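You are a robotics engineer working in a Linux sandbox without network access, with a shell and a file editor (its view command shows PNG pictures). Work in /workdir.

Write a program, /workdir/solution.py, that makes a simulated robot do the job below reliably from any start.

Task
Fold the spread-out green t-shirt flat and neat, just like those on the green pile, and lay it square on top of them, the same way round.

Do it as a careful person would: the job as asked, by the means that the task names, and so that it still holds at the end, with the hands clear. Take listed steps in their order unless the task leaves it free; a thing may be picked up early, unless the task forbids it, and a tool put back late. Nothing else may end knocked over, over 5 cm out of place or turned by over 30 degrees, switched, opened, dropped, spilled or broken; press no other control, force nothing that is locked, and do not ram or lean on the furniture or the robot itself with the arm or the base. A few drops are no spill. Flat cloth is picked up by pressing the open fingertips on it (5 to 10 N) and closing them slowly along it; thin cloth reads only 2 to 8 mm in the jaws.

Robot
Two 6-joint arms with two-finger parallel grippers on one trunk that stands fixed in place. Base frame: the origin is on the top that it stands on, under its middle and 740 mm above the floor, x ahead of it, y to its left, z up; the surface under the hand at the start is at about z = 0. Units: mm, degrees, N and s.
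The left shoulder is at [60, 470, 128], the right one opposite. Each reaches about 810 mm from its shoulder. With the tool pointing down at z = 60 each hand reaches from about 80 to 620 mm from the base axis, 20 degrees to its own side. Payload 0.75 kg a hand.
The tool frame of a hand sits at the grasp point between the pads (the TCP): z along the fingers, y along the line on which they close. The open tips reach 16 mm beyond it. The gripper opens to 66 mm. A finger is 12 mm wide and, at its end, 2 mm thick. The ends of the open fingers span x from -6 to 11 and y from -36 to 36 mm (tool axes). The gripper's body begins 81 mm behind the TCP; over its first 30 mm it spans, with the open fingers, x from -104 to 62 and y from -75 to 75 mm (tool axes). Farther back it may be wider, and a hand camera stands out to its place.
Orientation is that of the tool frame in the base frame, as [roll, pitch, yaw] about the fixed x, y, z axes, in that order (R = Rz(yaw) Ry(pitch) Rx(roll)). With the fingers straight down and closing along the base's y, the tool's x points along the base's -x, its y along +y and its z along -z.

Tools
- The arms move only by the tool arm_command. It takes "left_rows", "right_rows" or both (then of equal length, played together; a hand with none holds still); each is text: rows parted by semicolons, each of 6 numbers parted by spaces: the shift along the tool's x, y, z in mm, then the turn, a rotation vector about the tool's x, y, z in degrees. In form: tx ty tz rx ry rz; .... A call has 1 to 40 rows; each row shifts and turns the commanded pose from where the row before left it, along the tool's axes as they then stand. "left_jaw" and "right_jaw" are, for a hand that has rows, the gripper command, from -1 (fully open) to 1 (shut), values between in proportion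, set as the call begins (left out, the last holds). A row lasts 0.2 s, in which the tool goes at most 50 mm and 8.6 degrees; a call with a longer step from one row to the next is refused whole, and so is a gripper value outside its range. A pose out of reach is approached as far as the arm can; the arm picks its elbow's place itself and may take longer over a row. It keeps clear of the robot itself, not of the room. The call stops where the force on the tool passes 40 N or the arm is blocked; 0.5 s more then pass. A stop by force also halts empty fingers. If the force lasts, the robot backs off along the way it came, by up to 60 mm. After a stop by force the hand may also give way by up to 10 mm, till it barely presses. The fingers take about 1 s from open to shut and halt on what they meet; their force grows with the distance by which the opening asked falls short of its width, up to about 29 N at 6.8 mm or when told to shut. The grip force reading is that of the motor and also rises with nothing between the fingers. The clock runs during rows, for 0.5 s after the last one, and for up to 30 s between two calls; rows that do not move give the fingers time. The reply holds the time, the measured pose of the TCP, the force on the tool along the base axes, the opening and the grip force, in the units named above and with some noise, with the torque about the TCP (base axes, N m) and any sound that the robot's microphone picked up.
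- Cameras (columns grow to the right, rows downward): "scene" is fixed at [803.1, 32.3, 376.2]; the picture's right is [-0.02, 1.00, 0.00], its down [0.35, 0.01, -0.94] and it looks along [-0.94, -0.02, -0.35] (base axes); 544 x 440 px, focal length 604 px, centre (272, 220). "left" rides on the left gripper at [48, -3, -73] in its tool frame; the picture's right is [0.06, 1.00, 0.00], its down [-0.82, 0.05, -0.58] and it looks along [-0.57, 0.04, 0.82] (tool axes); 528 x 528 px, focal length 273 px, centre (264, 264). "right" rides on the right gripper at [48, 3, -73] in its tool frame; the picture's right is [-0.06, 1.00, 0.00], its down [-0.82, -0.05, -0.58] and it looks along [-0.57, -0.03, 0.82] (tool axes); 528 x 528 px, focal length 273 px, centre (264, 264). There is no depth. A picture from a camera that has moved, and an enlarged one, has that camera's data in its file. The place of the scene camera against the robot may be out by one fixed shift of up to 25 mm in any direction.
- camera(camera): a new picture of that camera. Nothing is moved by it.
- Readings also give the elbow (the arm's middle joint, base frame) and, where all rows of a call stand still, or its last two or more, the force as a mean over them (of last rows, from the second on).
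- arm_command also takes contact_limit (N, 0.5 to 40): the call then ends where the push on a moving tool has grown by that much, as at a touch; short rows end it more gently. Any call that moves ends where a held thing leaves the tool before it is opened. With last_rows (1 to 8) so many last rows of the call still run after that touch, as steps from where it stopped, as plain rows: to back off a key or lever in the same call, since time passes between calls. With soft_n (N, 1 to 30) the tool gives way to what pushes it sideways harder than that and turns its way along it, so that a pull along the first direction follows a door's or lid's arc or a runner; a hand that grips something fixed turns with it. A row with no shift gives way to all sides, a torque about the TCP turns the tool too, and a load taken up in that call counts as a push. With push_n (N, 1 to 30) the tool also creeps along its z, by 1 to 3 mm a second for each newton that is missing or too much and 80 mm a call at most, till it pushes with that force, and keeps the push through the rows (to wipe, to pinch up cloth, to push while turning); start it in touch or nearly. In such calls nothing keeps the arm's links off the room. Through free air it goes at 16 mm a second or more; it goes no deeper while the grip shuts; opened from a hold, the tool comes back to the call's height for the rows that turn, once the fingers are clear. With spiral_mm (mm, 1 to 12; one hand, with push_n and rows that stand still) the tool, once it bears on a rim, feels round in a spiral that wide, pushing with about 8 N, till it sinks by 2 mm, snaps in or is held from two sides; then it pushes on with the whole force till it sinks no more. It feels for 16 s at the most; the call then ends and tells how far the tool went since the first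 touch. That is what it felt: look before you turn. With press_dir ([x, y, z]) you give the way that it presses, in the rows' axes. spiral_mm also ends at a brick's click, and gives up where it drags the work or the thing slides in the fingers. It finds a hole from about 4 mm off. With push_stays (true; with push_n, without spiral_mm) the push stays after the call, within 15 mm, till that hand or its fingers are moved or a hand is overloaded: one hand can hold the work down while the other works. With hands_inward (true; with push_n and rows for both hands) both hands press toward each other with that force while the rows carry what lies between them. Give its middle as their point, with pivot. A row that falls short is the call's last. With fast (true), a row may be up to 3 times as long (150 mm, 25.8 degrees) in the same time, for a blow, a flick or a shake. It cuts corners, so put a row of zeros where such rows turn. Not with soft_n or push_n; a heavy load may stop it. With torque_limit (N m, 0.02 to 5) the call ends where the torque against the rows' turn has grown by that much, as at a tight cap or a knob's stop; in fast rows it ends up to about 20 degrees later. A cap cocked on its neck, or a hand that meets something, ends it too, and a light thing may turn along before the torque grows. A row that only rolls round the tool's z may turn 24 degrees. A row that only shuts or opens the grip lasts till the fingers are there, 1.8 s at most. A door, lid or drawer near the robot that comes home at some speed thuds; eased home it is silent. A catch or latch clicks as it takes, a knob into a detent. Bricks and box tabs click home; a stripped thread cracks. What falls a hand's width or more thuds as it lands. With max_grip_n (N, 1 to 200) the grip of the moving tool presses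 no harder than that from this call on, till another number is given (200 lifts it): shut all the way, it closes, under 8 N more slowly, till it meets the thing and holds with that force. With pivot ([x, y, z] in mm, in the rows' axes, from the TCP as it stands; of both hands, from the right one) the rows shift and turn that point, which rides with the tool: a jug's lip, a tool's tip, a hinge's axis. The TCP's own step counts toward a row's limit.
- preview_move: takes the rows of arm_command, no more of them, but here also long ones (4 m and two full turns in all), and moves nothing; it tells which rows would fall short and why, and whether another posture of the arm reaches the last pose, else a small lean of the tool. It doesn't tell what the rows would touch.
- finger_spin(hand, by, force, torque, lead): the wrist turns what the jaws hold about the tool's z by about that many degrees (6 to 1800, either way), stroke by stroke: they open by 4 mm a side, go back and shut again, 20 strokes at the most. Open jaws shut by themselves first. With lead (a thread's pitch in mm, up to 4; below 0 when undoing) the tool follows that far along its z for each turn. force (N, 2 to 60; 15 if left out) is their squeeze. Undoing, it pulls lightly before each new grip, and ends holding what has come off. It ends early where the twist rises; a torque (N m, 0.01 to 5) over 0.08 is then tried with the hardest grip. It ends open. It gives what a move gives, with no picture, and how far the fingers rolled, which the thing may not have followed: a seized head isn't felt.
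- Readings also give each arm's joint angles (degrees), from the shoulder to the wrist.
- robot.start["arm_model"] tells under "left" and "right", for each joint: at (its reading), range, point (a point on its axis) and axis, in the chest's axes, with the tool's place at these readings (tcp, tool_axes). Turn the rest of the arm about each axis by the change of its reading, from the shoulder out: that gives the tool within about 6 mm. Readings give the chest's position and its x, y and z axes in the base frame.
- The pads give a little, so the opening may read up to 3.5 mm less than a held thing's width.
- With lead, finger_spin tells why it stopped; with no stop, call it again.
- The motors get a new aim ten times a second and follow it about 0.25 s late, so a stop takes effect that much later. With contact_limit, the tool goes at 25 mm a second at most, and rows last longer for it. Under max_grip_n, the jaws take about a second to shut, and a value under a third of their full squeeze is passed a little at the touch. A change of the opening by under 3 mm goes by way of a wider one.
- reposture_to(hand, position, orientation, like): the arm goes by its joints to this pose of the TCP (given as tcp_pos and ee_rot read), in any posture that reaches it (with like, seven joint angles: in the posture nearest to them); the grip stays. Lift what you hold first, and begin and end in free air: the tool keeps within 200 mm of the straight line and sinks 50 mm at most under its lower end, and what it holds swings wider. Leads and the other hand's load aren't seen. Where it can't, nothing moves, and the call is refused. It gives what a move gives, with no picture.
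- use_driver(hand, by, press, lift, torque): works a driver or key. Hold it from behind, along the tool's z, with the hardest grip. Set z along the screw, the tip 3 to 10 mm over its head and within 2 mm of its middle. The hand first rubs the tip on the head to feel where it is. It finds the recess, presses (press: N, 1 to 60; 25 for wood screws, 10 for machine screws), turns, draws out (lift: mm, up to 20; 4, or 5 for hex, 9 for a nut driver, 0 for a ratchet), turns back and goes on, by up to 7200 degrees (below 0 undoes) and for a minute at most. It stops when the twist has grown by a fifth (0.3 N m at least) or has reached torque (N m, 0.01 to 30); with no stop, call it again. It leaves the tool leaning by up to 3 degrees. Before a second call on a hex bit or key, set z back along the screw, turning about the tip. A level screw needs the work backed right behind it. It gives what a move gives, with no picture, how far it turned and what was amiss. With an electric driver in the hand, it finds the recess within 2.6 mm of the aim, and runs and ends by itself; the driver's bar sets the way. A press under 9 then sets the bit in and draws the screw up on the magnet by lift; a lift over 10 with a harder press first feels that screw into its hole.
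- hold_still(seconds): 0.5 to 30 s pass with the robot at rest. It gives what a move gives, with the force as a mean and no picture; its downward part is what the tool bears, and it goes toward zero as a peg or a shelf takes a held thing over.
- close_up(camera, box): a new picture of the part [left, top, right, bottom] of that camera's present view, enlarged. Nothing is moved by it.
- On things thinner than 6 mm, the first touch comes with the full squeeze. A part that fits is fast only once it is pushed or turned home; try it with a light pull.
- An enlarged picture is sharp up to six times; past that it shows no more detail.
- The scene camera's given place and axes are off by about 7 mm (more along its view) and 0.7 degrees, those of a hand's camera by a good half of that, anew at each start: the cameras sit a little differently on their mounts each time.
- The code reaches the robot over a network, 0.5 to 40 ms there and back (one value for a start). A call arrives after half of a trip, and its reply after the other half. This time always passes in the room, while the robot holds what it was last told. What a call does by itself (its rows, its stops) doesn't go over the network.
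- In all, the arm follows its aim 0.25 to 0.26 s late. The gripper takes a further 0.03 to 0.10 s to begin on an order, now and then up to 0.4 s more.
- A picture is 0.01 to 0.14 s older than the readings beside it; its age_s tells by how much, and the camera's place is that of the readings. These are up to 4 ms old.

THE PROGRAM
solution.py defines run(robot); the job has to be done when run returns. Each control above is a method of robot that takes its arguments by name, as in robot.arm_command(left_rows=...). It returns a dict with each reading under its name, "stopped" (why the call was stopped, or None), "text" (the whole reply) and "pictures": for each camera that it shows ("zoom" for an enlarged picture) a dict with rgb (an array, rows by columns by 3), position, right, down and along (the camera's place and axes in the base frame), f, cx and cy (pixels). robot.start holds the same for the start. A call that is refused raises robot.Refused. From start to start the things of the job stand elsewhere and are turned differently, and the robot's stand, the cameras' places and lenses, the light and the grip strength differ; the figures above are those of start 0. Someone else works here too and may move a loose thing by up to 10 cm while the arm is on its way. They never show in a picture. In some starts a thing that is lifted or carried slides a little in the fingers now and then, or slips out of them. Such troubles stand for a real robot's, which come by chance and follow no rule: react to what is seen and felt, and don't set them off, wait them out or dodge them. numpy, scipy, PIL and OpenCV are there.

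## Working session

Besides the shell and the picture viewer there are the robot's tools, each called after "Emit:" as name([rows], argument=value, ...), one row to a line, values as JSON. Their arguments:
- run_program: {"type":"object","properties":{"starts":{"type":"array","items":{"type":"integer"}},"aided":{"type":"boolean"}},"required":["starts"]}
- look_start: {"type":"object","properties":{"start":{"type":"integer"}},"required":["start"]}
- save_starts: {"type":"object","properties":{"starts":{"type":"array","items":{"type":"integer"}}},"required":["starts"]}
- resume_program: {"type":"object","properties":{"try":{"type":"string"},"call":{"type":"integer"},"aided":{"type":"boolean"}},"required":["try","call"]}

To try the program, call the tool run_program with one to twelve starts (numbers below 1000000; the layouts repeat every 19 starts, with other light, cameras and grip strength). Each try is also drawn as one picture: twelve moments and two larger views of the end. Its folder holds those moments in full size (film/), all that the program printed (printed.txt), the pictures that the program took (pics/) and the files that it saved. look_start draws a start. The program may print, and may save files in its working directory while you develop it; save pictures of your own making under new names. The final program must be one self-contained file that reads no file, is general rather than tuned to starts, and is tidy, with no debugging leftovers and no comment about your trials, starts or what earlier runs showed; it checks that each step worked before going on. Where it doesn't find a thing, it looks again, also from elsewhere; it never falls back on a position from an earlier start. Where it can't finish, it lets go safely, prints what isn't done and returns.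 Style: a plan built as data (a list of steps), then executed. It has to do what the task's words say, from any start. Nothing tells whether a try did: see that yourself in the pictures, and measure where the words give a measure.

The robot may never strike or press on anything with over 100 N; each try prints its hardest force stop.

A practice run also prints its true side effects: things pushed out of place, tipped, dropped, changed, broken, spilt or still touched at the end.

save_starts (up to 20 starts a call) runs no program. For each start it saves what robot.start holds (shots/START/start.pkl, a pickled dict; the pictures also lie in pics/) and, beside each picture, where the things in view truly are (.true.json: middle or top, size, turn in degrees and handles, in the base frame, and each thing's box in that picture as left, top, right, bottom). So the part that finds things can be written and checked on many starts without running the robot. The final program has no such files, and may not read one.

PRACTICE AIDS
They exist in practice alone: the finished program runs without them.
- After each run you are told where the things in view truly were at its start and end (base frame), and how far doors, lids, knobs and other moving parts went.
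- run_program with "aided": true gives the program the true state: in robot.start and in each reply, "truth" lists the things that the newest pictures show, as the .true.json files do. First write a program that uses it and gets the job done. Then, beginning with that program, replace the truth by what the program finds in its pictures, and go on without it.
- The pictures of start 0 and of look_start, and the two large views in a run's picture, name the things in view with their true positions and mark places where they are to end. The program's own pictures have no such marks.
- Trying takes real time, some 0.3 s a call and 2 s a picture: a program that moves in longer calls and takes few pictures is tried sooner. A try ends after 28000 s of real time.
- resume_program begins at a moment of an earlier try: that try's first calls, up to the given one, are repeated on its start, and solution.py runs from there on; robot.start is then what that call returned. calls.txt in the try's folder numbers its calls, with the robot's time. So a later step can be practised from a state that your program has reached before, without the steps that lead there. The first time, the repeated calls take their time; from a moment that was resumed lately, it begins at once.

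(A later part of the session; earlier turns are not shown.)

View /workdir/pics/m.png

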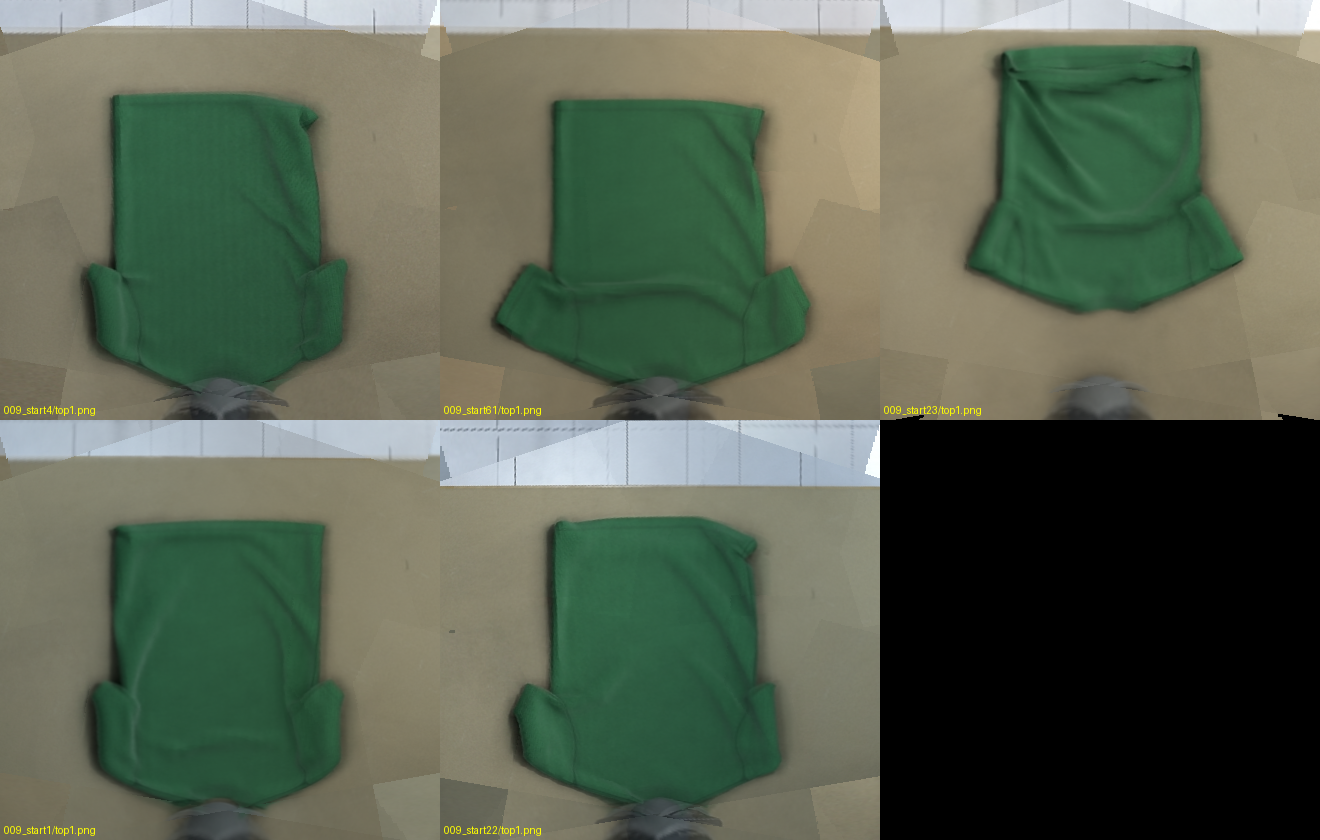

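View /workdir/pics/m2.png

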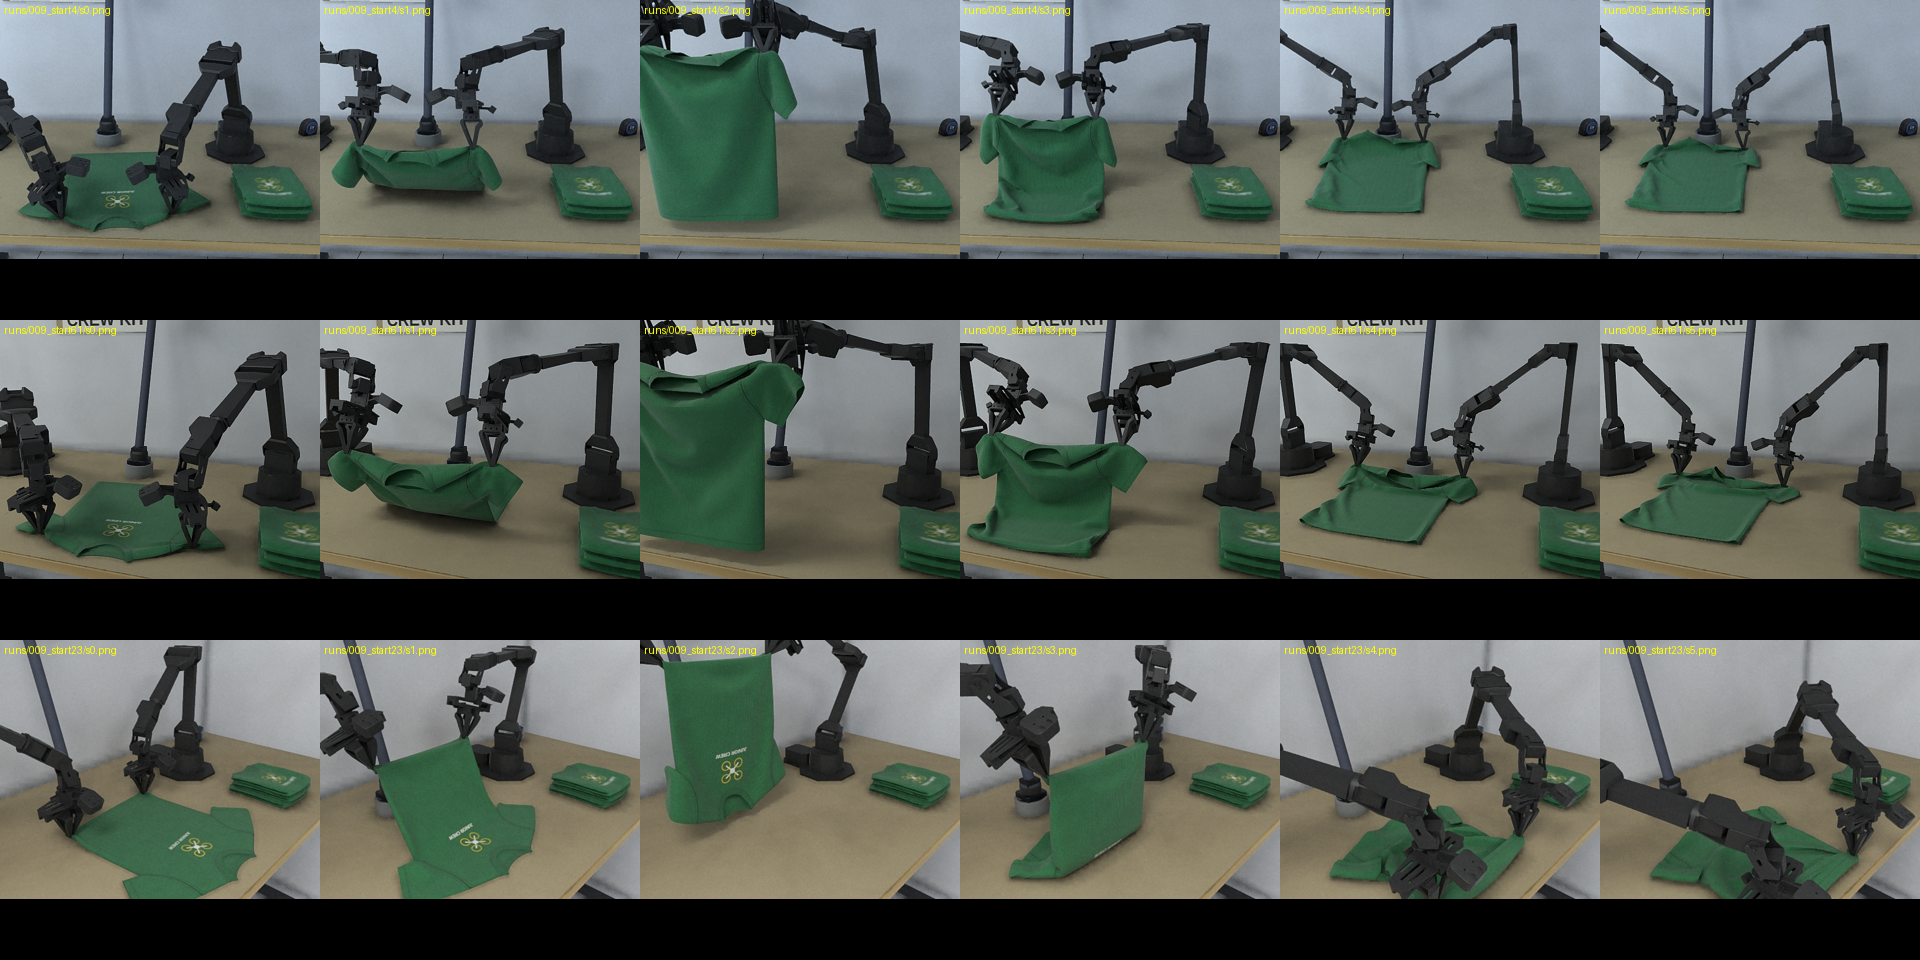

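```bash
cd /workdir; ls; ls dev; ls runs | tail -30; cat dev/core.py
```

```text
dev
pics
runs
shots
solution.py
start0
build.sh
core.py
devlog.py
dry.py
exp.py
fit1.py
fit2.py
lag.py
lib0.py
mont.py
tops.py
views.pkl
views.py
vis.py
002_start4
003_start0
004_start0
005_start4
006_start0
006_start1
006_start2
006_start5
007_start0
007_start1
007_start11
007_start14
007_start16
007_start18
007_start2
007_start3
007_start4
007_start5
007_start7
007_start9
009_start1
009_start22
009_start23
009_start4
009_start61
009_start80
"""Fold the spread-out t-shirt like those on the pile and lay it on top of them."""
import cv2
import numpy as np
from scipy.optimize import least_squares
from scipy.spatial.transform import Rotation

HANDS = ("left", "right")
SIDE = {"left": 1.0, "right": -1.0}
UP = np.array([0.0, 0.0, 1.0])
DOWN = np.diag([-1.0, 1.0, -1.0])
TIP = np.array([2.5, 0.0, 16.0])
LENS = np.array([48.0, 0.0, -73.0])
JOINTS = [0, 1, 3, 4, 5, 6]
FULL_OPENING = 66.0
CLOTH_Z = 3.0
SAG = 4.0
WRIST_TO_TIP = 216.0
EASY_REACH = 582.0


class Trouble(Exception):
    """A step did not work."""


# ---------------------------------------------------------------- geometry

def turn(vector):
    """Rotation matrix of a rotation vector given in degrees."""
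    return cv2.Rodrigues(np.radians(np.asarray(vector, float)))[0]


def turn_of(matrix):
    return Rotation.from_matrix(matrix).as_rotvec(degrees=True)


def unit(vector):
    return np.asarray(vector, float) / np.linalg.norm(vector)


def heading(vector):
    return np.degrees(np.arctan2(vector[1], vector[0]))


def direction(angle):
    return np.array([np.cos(np.radians(angle)), np.sin(np.radians(angle))])


def at(point, z):
    return np.array([point[0], point[1], z], float)


def tool(yaw, lean=(0.0, 0.0)):
    """Fingers down, the camera facing along yaw, then the tips swung out by the vector lean."""
    return turn([lean[1], -lean[0], 0.0]) @ turn(UP * yaw) @ DOWN


def blend(a, b, share):
    return a[0] + (b[0] - a[0]) * share, turn(turn_of(b[1] @ a[1].T) * share) @ a[1]


def edge_distance(points, polygon):
    """Signed distance of points from a closed polygon."""
    side = np.roll(polygon, -1, 0) - polygon
    offset = points[:, None] - polygon
    share = np.clip((offset * side).sum(-1) / (side * side).sum(-1), 0, 1)
    offset = offset - share[..., None] * side
    nearest = (offset * offset).sum(-1).argmin(1)
    offset, side = offset[np.arange(len(points)), nearest], side[nearest]
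    return np.hypot(*offset.T) * np.sign(side[:, 0] * offset[:, 1] - side[:, 1] * offset[:, 0])


# ---------------------------------------------------------------- arms

class Arm:
    """Kinematics of one arm, with the errors that the calibration finds."""

    ERROR_SPREAD = np.array([0.6, 0.6, 0.6, 2.5, 2.5, 3.0] + [5.0] * 3 + [2.5] * 3 + [0.3] * 3)

    def __init__(self, start, hand):
        model, chest = start["arm_model"][hand], np.array(start["chest position"])
        self.hand = hand
        self.home = np.array(model["at"])[JOINTS]
        self.limits = np.array(model["range"])[JOINTS]
        self.points = np.array(model["point"])[JOINTS] + chest
        self.axes = np.array([unit(model["axis"][j]) for j in JOINTS])
        self.tcp = np.array(model["tcp"]) + chest
        self.frame = Rotation.from_matrix(np.array(model["tool_axes"]).T).as_matrix()
        self.shoulder = self.points[1]
        self.errors = np.zeros(15)

    def chain(self, joints):
        """The TCP pose as the motors reckon it, and the joints' points and axes."""
        frame, shift, points, axes = np.eye(3), np.zeros(3), [], []
        for point, axis, angle in zip(self.points, self.axes, joints - self.home):
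            points.append(frame @ point + shift)
            axes.append(frame @ axis)
            frame = frame @ turn(axis * angle)
            shift = points[-1] - frame @ point
        return frame @ self.tcp + shift, frame @ self.frame, np.array(points), np.array(axes)

    def solve(self, pose, joints):
        """Joint angles near the given ones for a TCP pose, or None if there are none."""
        for _ in range(40):
            place, frame, points, axes = self.chain(joints)
            miss = np.r_[pose[0] - place, 3.5 * turn_of(pose[1] @ frame.T)]
            if np.linalg.norm(miss) < 0.05:
                return joints
            jacobian = np.c_[np.radians(np.cross(axes, place - points)), 3.5 * axes].T
            step = np.linalg.solve(jacobian.T @ jacobian + 0.01 * np.eye(6), jacobian.T @ miss)
            joints = joints + step * min(1.0, 20.0 / np.abs(step).max())
        return None

    def tip(self, joints):
        """True pose of the fingertips at these joint readings."""
        place, frame = self.chain(joints + self.errors[:6])[:2]
        return place + self.errors[6:9] + frame @ TIP, frame

    def joints_for(self, tip, near, margin=3.0):
        """Joint readings that truly put the fingertips at a pose, or None if out of reach."""
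        joints = self.solve((tip[0] - tip[1] @ TIP - self.errors[6:9], tip[1]), near + self.errors[:6])
        if joints is None:
            return None
        joints = joints - self.errors[:6]
        inside = (joints > self.limits[:, 0] + margin) & (joints < self.limits[:, 1] - margin)
        return joints if inside.all() else None


class Hands:
    """Moves the fingertips along true paths in the base frame."""

    def __init__(self, robot):
        self.robot = robot
        self.reading = robot.start
        self.arms = {hand: Arm(robot.start, hand) for hand in HANDS}
        self.aim = {hand: self.unsagged(hand) for hand in HANDS}

    def unsagged(self, hand):
        """What the arm was last told, judged from where it rests: it sags a little below that."""
        joints = self.joints(hand)
        place, frame = self.arms[hand].chain(joints)[:2]
        if np.linalg.norm(turn_of(frame @ DOWN.T)) < 2.0:
            frame = DOWN
        found = self.arms[hand].solve((place + SAG * UP, frame), joints)
        return joints if found is None else found

    def joints(self, hand):
        frame = Rotation.from_euler("xyz", self.reading[hand + "_ee_rot"], degrees=True).as_matrix()
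        coarse = np.array(self.reading[hand + "_joint angles"])[JOINTS]
        fine = self.arms[hand].solve((np.array(self.reading[hand + "_tcp_pos"]), frame), coarse)
        return fine if fine is not None and np.abs(fine - coarse).max() < 1 else coarse

    def tip(self, hand):
        return self.arms[hand].tip(self.joints(hand))

    def aimed_tip(self, hand):
        return self.arms[hand].tip(self.aim[hand])

    def play(self, tracks, **options):
        """Runs tracks of joint angles, one for each hand and all of one length."""
        count = len(next(iter(tracks.values())))
        for first in range(0, count, 40):
            rows = {}
            for hand, track in tracks.items():
                part = [self.aim[hand]] + list(track[first:first + 40])
                poses = [self.arms[hand].chain(joints)[:2] for joints in part]
                steps = [np.r_[a[1].T @ (b[0] - a[0]), turn_of(a[1].T @ b[1])] for a, b in zip(poses, poses[1:])]
                rows[hand + "_rows"] = ";".join(" ".join(f"{v:.3f}" for v in step) for step in steps)
                self.aim[hand] = part[-1]
            self.reading = self.robot.arm_command(**rows, **options)
            if self.reading["stopped"] or any("out of reach" in key for key in self.reading):
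                for hand in tracks:
                    self.aim[hand] = self.joints(hand)
                raise Trouble(f"a move was cut short ({self.reading['stopped'] or 'out of reach'})")

    def follow(self, paths, speed=150.0, **options):
        """Leads the fingertips through lists of poses, in step with each other."""
        tracks = {hand: [] for hand in paths}
        before = {hand: self.aimed_tip(hand) for hand in paths}
        for poses in zip(*paths.values()):
            after = dict(zip(paths, poses))
            rows = max(max(np.linalg.norm(after[h][0] - before[h][0]) / (0.2 * speed),
                           np.linalg.norm(turn_of(after[h][1] @ before[h][1].T)) / 8.0) for h in paths)
            rows = max(1, int(np.ceil(rows - 0.01)))
            for hand, track in tracks.items():
                for row in range(1, rows + 1):
                    pose = blend(before[hand], after[hand], row / rows)
                    joints = self.arms[hand].joints_for(pose, track[-1] if track else self.aim[hand])
                    if joints is None:
                        raise Trouble(f"the {hand} hand cannot reach {pose[0].round()}")
                    track.append(joints)
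            before = after
        self.play(tracks, **options)

    def posture(self, hand, pose):
        """Joint angles for a pose with the elbow up and the wrist bent down, or None."""
        arm = self.arms[hand]
        swing = -SIDE[hand] * heading(pose[0] - arm.shoulder)
        roll = (swing + SIDE[hand] * heading(-pose[1][:, 0]) + 180) % 360 - 180
        for guess in (roll, roll - 360 * np.sign(roll)):
            joints = arm.joints_for(pose, np.array([swing, 0.0, 90.0, 0.0, 80.0, guess]))
            if joints is not None and joints[4] > 5:
                return joints
        return None

    def travel(self, poses, **options):
        """Takes empty hands to poses by their joints, through free air."""
        goals = {hand: self.posture(hand, pose) for hand, pose in poses.items()}
        for hand, goal in goals.items():
            if goal is None:
                raise Trouble(f"the {hand} hand cannot reach {poses[hand][0].round()}")
        for count in range(1, 120):
            tracks = {hand: np.linspace(self.aim[hand], goal, count + 1) for hand, goal in goals.items()}
            if all(self.is_gentle(hand, track) for hand, track in tracks.items()):
                break
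        self.play({hand: track[1:] for hand, track in tracks.items()}, **options)

    def is_gentle(self, hand, track):
        if np.abs(track[1] - track[0]).max() > 12:
            return False
        poses = [self.arms[hand].chain(joints)[:2] for joints in track]
        return all(np.linalg.norm(b[0] - a[0]) < 48 and np.linalg.norm(turn_of(a[1].T @ b[1])) < 8.4
                   for a, b in zip(poses, poses[1:]))

    def stay(self, hands, rows=1, **options):
        self.play({hand: [self.aim[hand]] * rows for hand in hands}, **options)


def jaws(hands, opening):
    return {hand + "_jaw": 1.0 - 2.0 * opening / FULL_OPENING for hand in hands}


# ---------------------------------------------------------------- pictures

FINGER_IN_PICTURE = np.array([[0, 215], [182, 186], [203, 240], [135, 450], [120, 528], [0, 528]]) / 528.0


class View:
    """A picture of a hand camera, sorted into cloth, background and what the robot hides."""

    def __init__(self, hands, hand):
        picture = hands.robot.camera(camera=hand)["pictures"][hand]
        self.arm, self.joints = hands.arms[hand], hands.joints(hand)
        self.rgb, self.focal = picture["rgb"], picture["f"]
        self.middle = np.array([picture["cx"], picture["cy"]])
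        place, frame = self.arm.chain(self.joints)[:2]
        axes = Rotation.from_matrix(np.c_[picture["right"], picture["down"], picture["along"]]).as_matrix()
        self.mount = frame.T @ (picture["position"] - place), frame.T @ axes
        red, green, blue = cv2.split(cv2.GaussianBlur(self.rgb.astype(np.float32), (0, 0), 0.8))
        self.cloth = ((green - red) > 0.11 * (green + red + 20)) & (green > blue)
        self.hidden = np.zeros(self.cloth.shape, np.uint8)
        for finger in (FINGER_IN_PICTURE, FINGER_IN_PICTURE * [-1, 1] + [1, 0]):
            cv2.fillPoly(self.hidden, [np.int32(finger * self.cloth.shape[::-1])], 1)
        other = HANDS[hand == "left"]
        self.hide_arm(hands.arms[other], hands.joints(other))

    def hide_arm(self, arm, joints):
        place, frame, points = arm.chain(joints + arm.errors[:6])[:3]
        balls = [(p, 60.0) for p in np.linspace(points[2], points[4], 8)]
        balls += [(place + frame @ [x, y, z], radius) for x, y, z, radius in
                  [(0, 0, -160, 70), (0, 40, -95, 60), (0, -40, -95, 60), (-70, 0, -115, 65), (50, 0, -80, 45),
                   (0, 30, -45, 40), (0, -30, -45, 40), (0, 30, -5, 30), (0, -30, -5, 30)]]
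        for centre, radius in balls:
            pixel, depth = self.project(centre)
            if depth > radius and np.abs(pixel).max() < 2000:
                cv2.circle(self.hidden, tuple(int(v) for v in pixel), int(1.2 * self.focal * radius / depth), 1, -1)

    def camera(self, errors=None):
        errors = self.arm.errors if errors is None else errors
        place, frame = self.arm.chain(self.joints + errors[:6])[:2]
        return place + errors[6:9] + frame @ (self.mount[0] + errors[9:12]), frame @ turn(errors[12:]) @ self.mount[1]

    def project(self, points):
        place, axes = self.camera()
        local = (points - place) @ axes
        return self.middle + self.focal * local[..., :2] / np.maximum(local[..., 2:], 1.0), local[..., 2]

    def on_plane(self, pixels, z, errors=None):
        place, axes = self.camera(errors)
        rays = np.c_[(pixels - self.middle) / self.focal, np.ones(len(pixels))] @ axes.T
        return place[:2] + rays[:, :2] * ((z - place[2]) / np.minimum(rays[:, 2:], -1e-3))

    def sample(self, image, points, outside=0):
        pixels, depth = self.project(points)
        pixels[depth < 20] = -9
        pixels = np.clip(pixels - 0.5, -9, 9999).astype(np.float32)
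        return cv2.remap(image, pixels[..., 0], pixels[..., 1], cv2.INTER_LINEAR, borderValue=outside)

    def edge_pixels(self):
        """Pixels on the outer edge of the cloth that nothing hides."""
        outlines = cv2.findContours(self.cloth.astype(np.uint8), cv2.RETR_EXTERNAL, cv2.CHAIN_APPROX_NONE)[0]
        outlines = [line[:, 0] for line in outlines if cv2.contourArea(line) > 600]
        pixels = np.vstack(outlines + [np.zeros((0, 2), int)])
        blocked = cv2.dilate(self.hidden, np.ones((5, 5), np.uint8), borderValue=1)
        return pixels[blocked[pixels[:, 1], pixels[:, 0]] == 0] + 0.5


class TopView:
    """Several views merged on a level plane; rows run along x and columns along y."""

    CORNER = np.array([-80.0, -500.0])
    SIZE = np.array([780.0, 1260.0])

    def __init__(self, views, z=CLOTH_Z, cell=2.0):
        self.cell, self.z = cell, z
        cells = np.stack(np.indices((self.SIZE / cell).astype(int)), -1)
        points = np.dstack([self.place(cells), np.full(cells.shape[:2], z)])
        votes, weight, colour = 0.0, 0.0, 0.0
        for view in views:
            offset = points - view.camera()[0]
            sharpness = (offset[..., 2] ** 2 / (offset * offset).sum(-1)) ** 3
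            share = (view.sample(view.hidden.astype(np.float32), points, 1) == 0) * sharpness
            votes = votes + share * view.sample(view.cloth.astype(np.float32), points)
            colour = colour + share[..., None] * view.sample(view.rgb, points)
            weight = weight + share
        self.seen = weight > 0.004
        self.cloth = self.seen & (votes > 0.5 * weight)
        self.rgb = (colour / np.maximum(weight, 1e-9)[..., None]).astype(np.uint8)

    def place(self, cells):
        return self.CORNER + np.asarray(cells) * self.cell

    def cells(self, places):
        return (np.asarray(places) - self.CORNER) / self.cell

    def patches(self, least_area=8000.0):
        """Outlines of the pieces of cloth, the largest first."""
        mask = cv2.morphologyEx(self.cloth.astype(np.uint8), cv2.MORPH_OPEN, np.ones((3, 3), np.uint8))
        lines = cv2.findContours(mask, cv2.RETR_EXTERNAL, cv2.CHAIN_APPROX_NONE)[0]
        lines = sorted(lines, key=cv2.contourArea, reverse=True)
        return [self.place(line[:, 0, ::-1]) for line in lines if cv2.contourArea(line) * self.cell ** 2 > least_area]


# ---------------------------------------------------------------- the shirt

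class Frame:
    """A place and heading on the table: u runs along the heading, v to its left."""

    def __init__(self, origin, angle):
        self.origin, self.angle = np.array(origin, float), angle
        self.axes = np.array([direction(angle), direction(angle + 90)])

    def world(self, local):
        return self.origin + np.asarray(local, float) @ self.axes

    def local(self, world):
        return (np.asarray(world)[..., :2] - self.origin) @ self.axes.T


# Half the outline of a common t-shirt in units of its length, from the hem's middle round to the neck's.
TEE = np.array([[0, 0], [0, 0.37], [0.59, 0.37], [0.55, 0.46], [0.76, 0.57], [0.85, 0.42], [0.90, 0.33],
                [0.975, 0.145], [1.0, 0.12], [0.975, 0.075], [0.965, 0]])
HEM_CORNER, ARMPIT, CUFF_LOW, CUFF_TOP, SHOULDER, NECK_PEAK = 1, 2, 3, 4, 6, 8


def whole(half):
    return np.vstack([half, half[-2:0:-1] * [1, -1]])


def find_tee(views, halves):
    """The frame and half outline, out of those offered, that best cover the cloth."""
    top = TopView(views, cell=10.0)
    evidence = np.float32(np.where(top.cloth, 1.0, -1.0) * top.seen)
    best = (-np.inf, None, None)
    for half in halves:
        centre = np.array([half[:, 0].max() / 2, 0.0])
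        for angle in range(-180, 180, 6):
            corners = Frame((0, 0), angle).world(whole(half) - centre) / top.cell + 40
            stencil = cv2.fillPoly(np.zeros((81, 81), np.float32), [np.int32(corners[:, ::-1] * 16)], 1.0, shift=4)
            _, score, _, cell = cv2.minMaxLoc(cv2.filter2D(evidence, -1, stencil, borderType=cv2.BORDER_CONSTANT))
            score /= stencil.sum() ** 0.5
            if score > best[0]:
                best = score, Frame(top.place(cell[::-1]) - centre[0] * direction(angle), angle), half
    return best[1:]


def calibrate(arms, views):
    """Fits the errors of both arms together with the spread shirt's frame and outline."""
    frame, guess = find_tee(views, [TEE * length for length in (380, 415, 450, 490, 530)])
    edges = []
    for view in views:
        pixels = view.edge_pixels()
        pixels = pixels[np.abs(edge_distance(frame.local(view.on_plane(pixels, CLOTH_Z)), whole(guess))) < 70]
        edges.append(pixels[::max(1, len(pixels) // 70)])

    def unpack(x):
        errors = dict(zip(HANDS, x[:30].reshape(2, 15) * Arm.ERROR_SPREAD))
        half = guess * (1 + 0.05 * x[33]) + 5.0 * x[34:].reshape(-1, 2) * (guess != 0)
        return errors, Frame(frame.origin + 30 * x[30:32], frame.angle + 5 * x[32]), half

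    def misses(x):
        errors, shirt, half = unpack(x)
        points = [view.on_plane(pixels, CLOTH_Z, errors[view.arm.hand]) for view, pixels in zip(views, edges)]
        return edge_distance(shirt.local(np.vstack(points)), whole(half))

    x = np.zeros(34 + guess.size)
    for spread in (20.0, 8.0, 3.0, 1.5):
        def cost(x):
            miss = misses(x) / spread
            return np.r_[0.6 * np.sign(miss) * np.sqrt(np.log1p(miss * miss)), x]
        x = least_squares(cost, x, method="lm", max_nfev=10 * len(x), xtol=1e-3, ftol=1e-3).x
    errors, shirt, half = unpack(x)
    for hand in HANDS:
        arms[hand].errors = errors[hand]
    fits = [np.median(np.abs(part)) if len(part) else np.inf
            for part in np.split(misses(x), np.cumsum([len(pixels) for pixels in edges])[:-1])]
    return shirt, half, np.array(fits)


# Fingertip place, yaw and lean of the left hand for looking; the right hand mirrors them.
SURVEY = [((200, 350, 170), -140, (25, -30)),
          ((460, 320, 210), -120, (15, 0)),
          ((450, 330, 190), -90, (-20, -40)),
          ((190, 210, 180), -90, (35, 10)),
          ((190, 340, 190), -20, (-30, -25)),
          ((190, 340, 380), -10, (0, -25))]


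def look_pose(hand, place, yaw, lean):
    side = SIDE[hand]
    return np.array(place) * [1, side, 1], tool(side * yaw, np.array(lean) * [1, side])


def look_from(hands, stations):
    views = []
    for station in stations:
        hands.travel({hand: look_pose(hand, *station) for hand in HANDS}, **jaws(HANDS, FULL_OPENING))
        views += [View(hands, hand) for hand in HANDS]
    return views


# ---------------------------------------------------------------- handling cloth

def reaching(hands, hand, place, yaw, lean=(0.0, 0.0), level=False):
    """The tool pose at a place, leaning out no more than the arm needs to reach it.

    With level, the lean keeps both fingertips at one height."""
    shoulder = hands.arms[hand].shoulder
    outward = unit((place - shoulder)[:2])
    if level:
        outward = direction(yaw) * np.sign(direction(yaw) @ outward)
    for extra in np.arange(0.0, 80.0, 0.5):
        frame = tool(yaw, np.asarray(lean) + extra * outward)
        if np.linalg.norm(place - WRIST_TO_TIP * frame[:, 2] - shoulder) < EASY_REACH:
            return np.asarray(place, float), frame
    raise Trouble(f"the {hand} hand cannot reach {np.round(place)}")


def raised(pose, height):
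    return pose[0] + height * UP, pose[1]


def home_in(hands, poses, height, **options):
    """Goes to poses and takes out what the soft joints leave short, ending the given height lower."""
    hands.follow({hand: [pose] for hand, pose in poses.items()}, **options)
    hands.follow({hand: [(2 * pose[0] - hands.tip(hand)[0] - height * UP, pose[1])] for hand, pose in poses.items()},
                 speed=60.0)


def pinch(hands, poses, opening, force=7.0):
    """Presses the open fingertips on the cloth at these poses and closes them."""
    hands.travel({hand: raised(pose, 70) for hand, pose in poses.items()}, **jaws(poses, opening))
    home_in(hands, {hand: raised(pose, 22) for hand, pose in poses.items()}, 14)
    note(hands, "hover")
    hands.stay(poses, 7, push_n=force)
    note(hands, "pressed")
    hands.stay(poses, 2, push_n=force, **jaws(poses, 0))
    note(hands, "shut")
    for hand in poses:
        place, frame = hands.aimed_tip(hand)
        crept = (hands.tip(hand)[0] - place) @ frame[:, 2]
        joints = hands.arms[hand].joints_for((place + (crept + 1.0) * frame[:, 2], frame), hands.aim[hand], 0.0)
        hands.aim[hand] = hands.joints(hand) if joints is None else joints
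    return {hand: hands.tip(hand)[0] for hand in poses}


OVERVIEW = [((190, 340, 380), -10, (0, -25)), ((400, 300, 390), -170, (10, -25))]
```

```bash
cd /workdir; cat dev/devlog.py; cat dev/exp.py; cat dev/build.sh; cat dev/dry.py; cat dev/mont.py; cat dev/tops.py
```

```text
import os, time, pickle
np.set_printoptions(linewidth=200, suppress=True, precision=1)
START = int(os.getcwd().split('start')[-1].split('_')[0]) if 'start' in os.getcwd() else -1
RESUME = None
class Spy:
    def __init__(s, robot):
        s.r = robot; s.start = robot.start; s.Refused = robot.Refused; s.log = []; s.hands = None; s.n = 0; s.t0 = time.time(); s.old = []
        if RESUME:
            L = pickle.load(open(f'/workdir/runs/{RESUME[0]}/log.pkl', 'rb')); s.start = L['start']; s.old = L['log'][:RESUME[1]]
            global START; START = int(RESUME[0].split('start')[1].split('_')[0])
    def __getattr__(s, name):
        def call(**kw):
            if s.n < len(s.old):
                assert s.old[s.n][0] == name, (s.n, name, s.old[s.n][0])
                if s.old[s.n][1] != kw: print('replay differs at', s.n + 1)
                r = s.old[s.n][2]
            else: r = getattr(s.r, name)(**kw)
            s.n += 1
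            s.log.append((name, kw, dict(r), {h: q.copy() for h, q in s.hands.aim.items()} if s.hands else None))
            return r
        return call
    def save(s, **extra):
        pickle.dump(dict(start=dict(s.start), log=s.log, **extra), open('log.pkl', 'wb'))
def note(hands, text):
    r = hands.reading; line = f"[{hands.robot.n}] t={r['t']} real={time.time()-hands.robot.t0:.0f} {text}"
    for h in HANDS:
        line += f" | {h[0]} tip {hands.tip(h)[0]} aim {hands.aimed_tip(h)[0]} Fz {r[h+'_contact_force'][2]} w {r[h+'_width']} g {r[h+'_finger_force']}"
    with open('notes.txt', 'a') as f: f.write(line + '\n')
def save_top(top, name, marks=()):
    im = top.rgb.copy()
    for line in top.patches(): cv2.polylines(im, [np.int32(top.cells(line)[:, ::-1])], True, (255, 255, 255)) if False else None
    for m in marks: cv2.circle(im, tuple(int(round(v)) for v in top.cells(m[:2])[::-1]), 3, (255, 0, 255), 1)
    cv2.imwrite(name + '.png', im[::-1, ::-1, ::-1])

def scene(hands, name):
    rgb = hands.robot.camera(camera='scene')['pictures']['scene']['rgb']; cv2.imwrite(name + '.png', rgb[..., ::-1])
def handcam(hands, hand, name):
    rgb = hands.robot.camera(camera=hand)['pictures'][hand]['rgb']; cv2.imwrite(name + '.png', rgb[..., ::-1])
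def run(robot):
    spy = Spy(robot); hands = spy.hands = Hands(spy)
    try: experiment(hands)
    except Trouble as e: print('TROUBLE', e); print(hands.reading['text'][-600:])
    finally: spy.save()
def experiment(hands):
    shirt, half, fits = calibrate(hands.arms, look_from(hands, SURVEY))
    note(hands, f'fits {fits}')
    kind, v = {4:('sh',150), 61:('sh',190), 23:('hem',155), 80:('sh',115), 1:('sh',150), 22:('sh',170)}[START]
    if kind == 'sh':
        top = half[CUFF_TOP:NECK_PEAK][::-1]; u = np.interp(v, top[:,1], top[:,0])
        slope = np.degrees(np.arctan((np.interp(v-15, top[:,1], top[:,0]) - np.interp(v+15, top[:,1], top[:,0]))/30))
        slope *= 0.5
        poses = {h: reaching(hands, h, at(shirt.world([u-9, SIDE[h]*(v-3)]), CLOTH_Z), shirt.angle + SIDE[h]*(slope-90), level=True) for h in HANDS}
        got = pinch(hands, poses, 40)
        print(hands.reading['text'][-500:] if START==4 else '')
        scene(hands, 's0'); handcam(hands,'left','s0l')
        w = np.linalg.norm(got['left']-got['right'])/2 - 2
        x1 = 48 + half[NECK_PEAK,0] - u
        def P(x, z, lean, share=1.0):
            return {h: reaching(hands, h, np.array([x, share*SIDE[h]*w + (1-share)*got[h][1], z]), -90*SIDE[h], (lean, 0)) for h in HANDS}
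        def go(*ps, **k): hands.follow({h: [p[h] for p in ps] for h in HANDS}, **k)
        x0 = (got['left'][0]+got['right'][0])/2
        hands.follow({h: [reaching(hands, h, got[h]+[-10,0,50], shirt.angle-90*SIDE[h])] for h in HANDS})
        go(P(x0-20, 200, 25, 0.5)); scene(hands, 's1')
        go(P(x0, 330, 50), P(x1+u+30, u+25, 72)); note(hands, 'up'); scene(hands, 's2')
        go(P(x1+u/2+50, u/2+20, 45)); scene(hands, 's3')
        go(P(x1+60, 50, 25), P(x1+5, 45, 20)); scene(hands, 's4')
        go(P(x1, 12, 20), speed=80); note(hands, 'down'); scene(hands, 's5')
        hands.stay(HANDS, 1, **jaws(HANDS, 30))
        go(P(x1, 80, 20))
    else:
        poses = {h: reaching(hands, h, at(shirt.world([18, SIDE[h]*(half[1,1]-9)]), CLOTH_Z), shirt.angle, level=True) for h in HANDS}
        got = pinch(hands, poses, 40)
        scene(hands, 's0'); handcam(hands,'left','s0l')
        w = np.linalg.norm(got['left']-got['right'])/2 - 2
        def P(x, z, lean, share=1.0):
            return {h: reaching(hands, h, np.array([x, share*SIDE[h]*w + (1-share)*got[h][1], z]), 0, (lean*.3, -SIDE[h]*lean)) for h in HANDS}
        def go(*ps, **k): hands.follow({h: [p[h] for p in ps] for h in HANDS}, **k)
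        go(P(110, 60, 0, 0)); go(P(140, 220, 20, 0.5)); scene(hands, 's1')
        go(P(140, 350, 40), P(120, 455, 55)); note(hands, 'up'); scene(hands, 's2')
        go(P(310, 250, 25)); scene(hands, 's3')
        go(P(490, 50, 10)); scene(hands, 's4')
        go(P(535, 15, 10), speed=80); note(hands, 'down'); scene(hands, 's5')
        hands.stay(HANDS, 1, **jaws(HANDS, 30))
        go(P(535, 80, 20))
    save_top(TopView(look_from(hands, OVERVIEW), cell=1.5), 'top1'); note(hands, 'end')
cd /workdir/dev; cat core.py devlog.py ${1:-exp.py} > ../solution.py
"""Kinematic dry run: replays recorded pictures, moves an ideal arm."""
import sys,os,pickle,numpy as np,tempfile
src=open('/workdir/solution.py').read()
def dry(start,logdir):
    d=tempfile.mkdtemp(suffix=f'_start{start}'); os.chdir(d); G={}; exec(src,G)
    L=pickle.load(open(f'/workdir/runs/{logdir}/log.pkl','rb'))
    class R:
        Refused=RuntimeError; start=L['start']; n=0; t=0
        def __getattr__(s,name):
            def call(**kw):
                s.n+=1
                if s.n<=18: s.last=L['log'][s.n-1][2] if name=='arm_command' else s.last if s.n>1 else None; return L['log'][s.n-1][2]
                if name=='camera': 
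                    if kw['camera']=='scene': return L['start']
                    return [x[2] for x in L['log'] if x[0]=='camera' and x[1]==kw][5]
                import inspect
                H=[f.frame.f_locals['self'] for f in inspect.stack() if type(f.frame.f_locals.get('self')).__name__=='Hands'][0]
                r=dict(s.last)
                for h in ('left','right'):
                    if h+'_rows' in kw:
                        rows=np.array([[float(v) for v in x.split()] for x in kw[h+'_rows'].split(';')])
                        assert np.linalg.norm(rows[:,:3],axis=1).max()<50 and np.linalg.norm(rows[:,3:],axis=1).max()<8.6,rows
                    p,Rm=H.arms[h].chain(H.aim[h])[:2]; r[h+'_tcp_pos']=list(p); r[h+'_ee_rot']=G['Rotation'].from_matrix(Rm).as_euler('xyz',degrees=True)
                    r[h+'_joint angles']=np.insert(H.aim[h],2,0)
                r['t']=round(r['t']+0.5+0.2*len(rows),1); r['text']=''; s.last=r; return r
            return call
    G['run'](R()); print(start,open('notes.txt').read().strip().split('\n')[-1][:60])
for a in sys.argv[1:]:
    s=int(a); dry(s,f'007_start{s%19}')
import sys,glob
from PIL import Image, ImageDraw
def mont(files,out,cols=3,size=528):
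    rows=(len(files)+cols-1)//cols
    W=Image.new('RGB',(cols*size,rows*size))
    for i,f in enumerate(files):
        im=Image.open(f).convert('RGB'); im.thumbnail((size,size)) if max(im.size)>size else None
        ImageDraw.Draw(im).text((4,4),'/'.join(f.split('/')[-3:]),fill=(255,255,0))
        W.paste(im,((i%cols)*size,(i//cols)*size))
    W.save(out)
if __name__=='__main__':
    mont(sys.argv[4:],sys.argv[1],int(sys.argv[2]),int(sys.argv[3]))
import sys
from PIL import Image, ImageDraw
# crop of top views (cell 1.5): y from 330..-330, x from 620..-10
out,cols=sys.argv[1],int(sys.argv[2]); fs=sys.argv[3:]
W=Image.new('RGB',(cols*440,((len(fs)+cols-1)//cols)*420))
for i,f in enumerate(fs):
    try: im=Image.open(f).crop((287,53,727,473))
    except Exception: continue
    ImageDraw.Draw(im).text((4,404),'/'.join(f.split('/')[-2:]),fill=(255,255,0)); W.paste(im,((i%cols)*440,(i//cols)*420))
W.save(out)
```

```bash
cd /workdir; ls runs/009_start61 runs/009_start61/*; python3 dev/tops.py pics/t9.png 3 runs/009_start*/top1.png; cat runs/009_start61/notes.txt; ls shots/0 shots/0/pics; cat shots/0/pics/*scene*true.json
```

```text
runs/009_start61/calls.txt
runs/009_start61/film.png
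runs/009_start61/log.pkl
runs/009_start61/notes.txt
runs/009_start61/printed.txt
runs/009_start61/s0.png
runs/009_start61/s0l.png
runs/009_start61/s1.png
runs/009_start61/s2.png
runs/009_start61/s3.png
runs/009_start61/s4.png
runs/009_start61/s5.png
runs/009_start61/solution.py
runs/009_start61/top1.png

runs/009_start61:
calls.txt
film
film.png
log.pkl
notes.txt
pics
printed.txt
s0.png
s0l.png
s1.png
s2.png
s3.png
s4.png
s5.png
solution.py
top1.png

runs/009_start61/film:
00_0s.png
01_7s.png
02_12s.png
03_24s.png
04_29s.png
05_29s.png
06_32s.png
07_35s.png
08_37s.png
09_41s.png
10_47s.png
11_52s.png

runs/009_start61/pics:
000_left.json
000_left.png
000_right.json
000_right.png
000_scene.json
000_scene.png
002_left.json
002_left.png
003_right.json
003_right.png
006_left.json
006_left.png
007_right.json
007_right.png
009_left.json
009_left.png
010_right.json
010_right.png
013_left.json
013_left.png
014_right.json
014_right.png
016_left.json
016_left.png
017_right.json
017_right.png
020_left.json
020_left.png
021_right.json
021_right.png
029_scene.json
029_scene.png
030_left.json
030_left.png
033_scene.json
033_scene.png
035_scene.json
035_scene.png
037_scene.json
037_scene.png
039_scene.json
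039_scene.png
041_scene.json
041_scene.png
046_left.json
046_left.png
047_right.json
047_right.png
049_left.json
049_left.png
050_right.json
050_right.png
[18] t=17.6 real=29 fits [0.5 0.6 1.  0.8 0.8 0.6 0.6 0.7 0.5 0.5 1.  0.8] | l tip [200.5 334.3 376.7] aim [198.8 333.5 381.4] Fz -4.3 w 66.0 g 0.0 | r tip [ 197.3 -342.8  377.4] aim [ 194.7 -341.2  377.7] Fz -3.6 w 66.0 g 0.1
[21] t=25.9 real=34 hover | l tip [446.2 284.4  10.4] aim [447.4 282.6  11.2] Fz 3.1 w 40.0 g 0.1 | r tip [486.6 -87.6  13. ] aim [491.9 -87.8  15.6] Fz 0.8 w 40.0 g 0.0
[22] t=27.8 real=43 pressed | l tip [447.4 283.6   1.4] aim [447.4 282.6  11.2] Fz 12.1 w 40.6 g 2.0 | r tip [489.4 -86.    2.2] aim [491.9 -87.8  15.6] Fz 12.5 w 40.5 g 1.0
[23] t=29.3 real=57 shut | l tip [445.3 279.1   1.4] aim [447.4 282.6  11.2] Fz 10.9 w 2.7 g 22.1 | r tip [484.3 -80.2   2.4] aim [491.9 -87.8  15.6] Fz 7.6 w 3.3 g 21.5
[29] t=34.5 real=102 up | l tip [519.8 176.1 397.3] aim [522.5 178.7 407.5] Fz -4.7 w 2.4 g 21.2 | r tip [ 520.4 -176.8  399.3] aim [ 522.5 -178.7  407.5] Fz -2.7 w 3.0 g 22.0
[35] t=41.1 real=145 down | l tip [110.1 181.7  13.2] aim [110.  178.7  12. ] Fz 3.6 w 2.4 g 22.1 | r tip [ 109.9 -180.    14.2] aim [ 110.  -178.7   12. ] Fz 2.4 w 3.1 g 22.0
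[44] t=51.9 real=170 end | l tip [399.2 299.8 385.9] aim [400. 300. 390.] Fz -6.9 w 66.0 g 0.0 | r tip [ 398.4 -300.6  385.7] aim [ 400. -300.  390.] Fz -7.1 w 66.0 g 0.0
shots/0:
pics
start.pkl

shots/0/pics:
000_left.json
000_left.png
000_left.true.json
000_right.json
000_right.png
000_right.true.json
000_scene.json
000_scene.png
000_scene.true.json
{"time_s": 0.0, "things": [{"name": "green t-shirt", "centre": [319.0, 12.0, 2.0], "corners": [[443.0, -235.0, 3.0], [424.0, 269.0, 3.0], [81.0, 170.0, 2.0], [94.0, -163.0, 2.0]], "top_z": 9.0, "own_corners": [[81.0, 170.0, 2.0], [94.0, -163.0, 2.0], [443.0, -235.0, 3.0], [424.0, 269.0, 3.0]], "lies_open": 1.0, "neck": [522.0, 20.0, 2.0], "box": [0, 277, 544, 440]}, {"name": "folded green t-shirt", "centre": [374.0, 409.0, 52.0], "size": [189.0, 229.0, 21.0], "yaw": 90.0, "tilt": 0, "foot_top_z": [42.0, 62.0]}, {"name": "folded green t-shirt", "centre": [368.0, 415.0, 31.0], "size": [189.0, 229.0, 21.0], "yaw": 91.0, "tilt": 0, "foot_top_z": [18.0, 43.0]}, {"name": "folded green t-shirt", "centre": [365.0, 411.0, 10.0], "size": [189.0, 229.0, 21.0], "yaw": 89.0, "tilt": 0, "foot_top_z": [-2.0, 22.0]}]}
```

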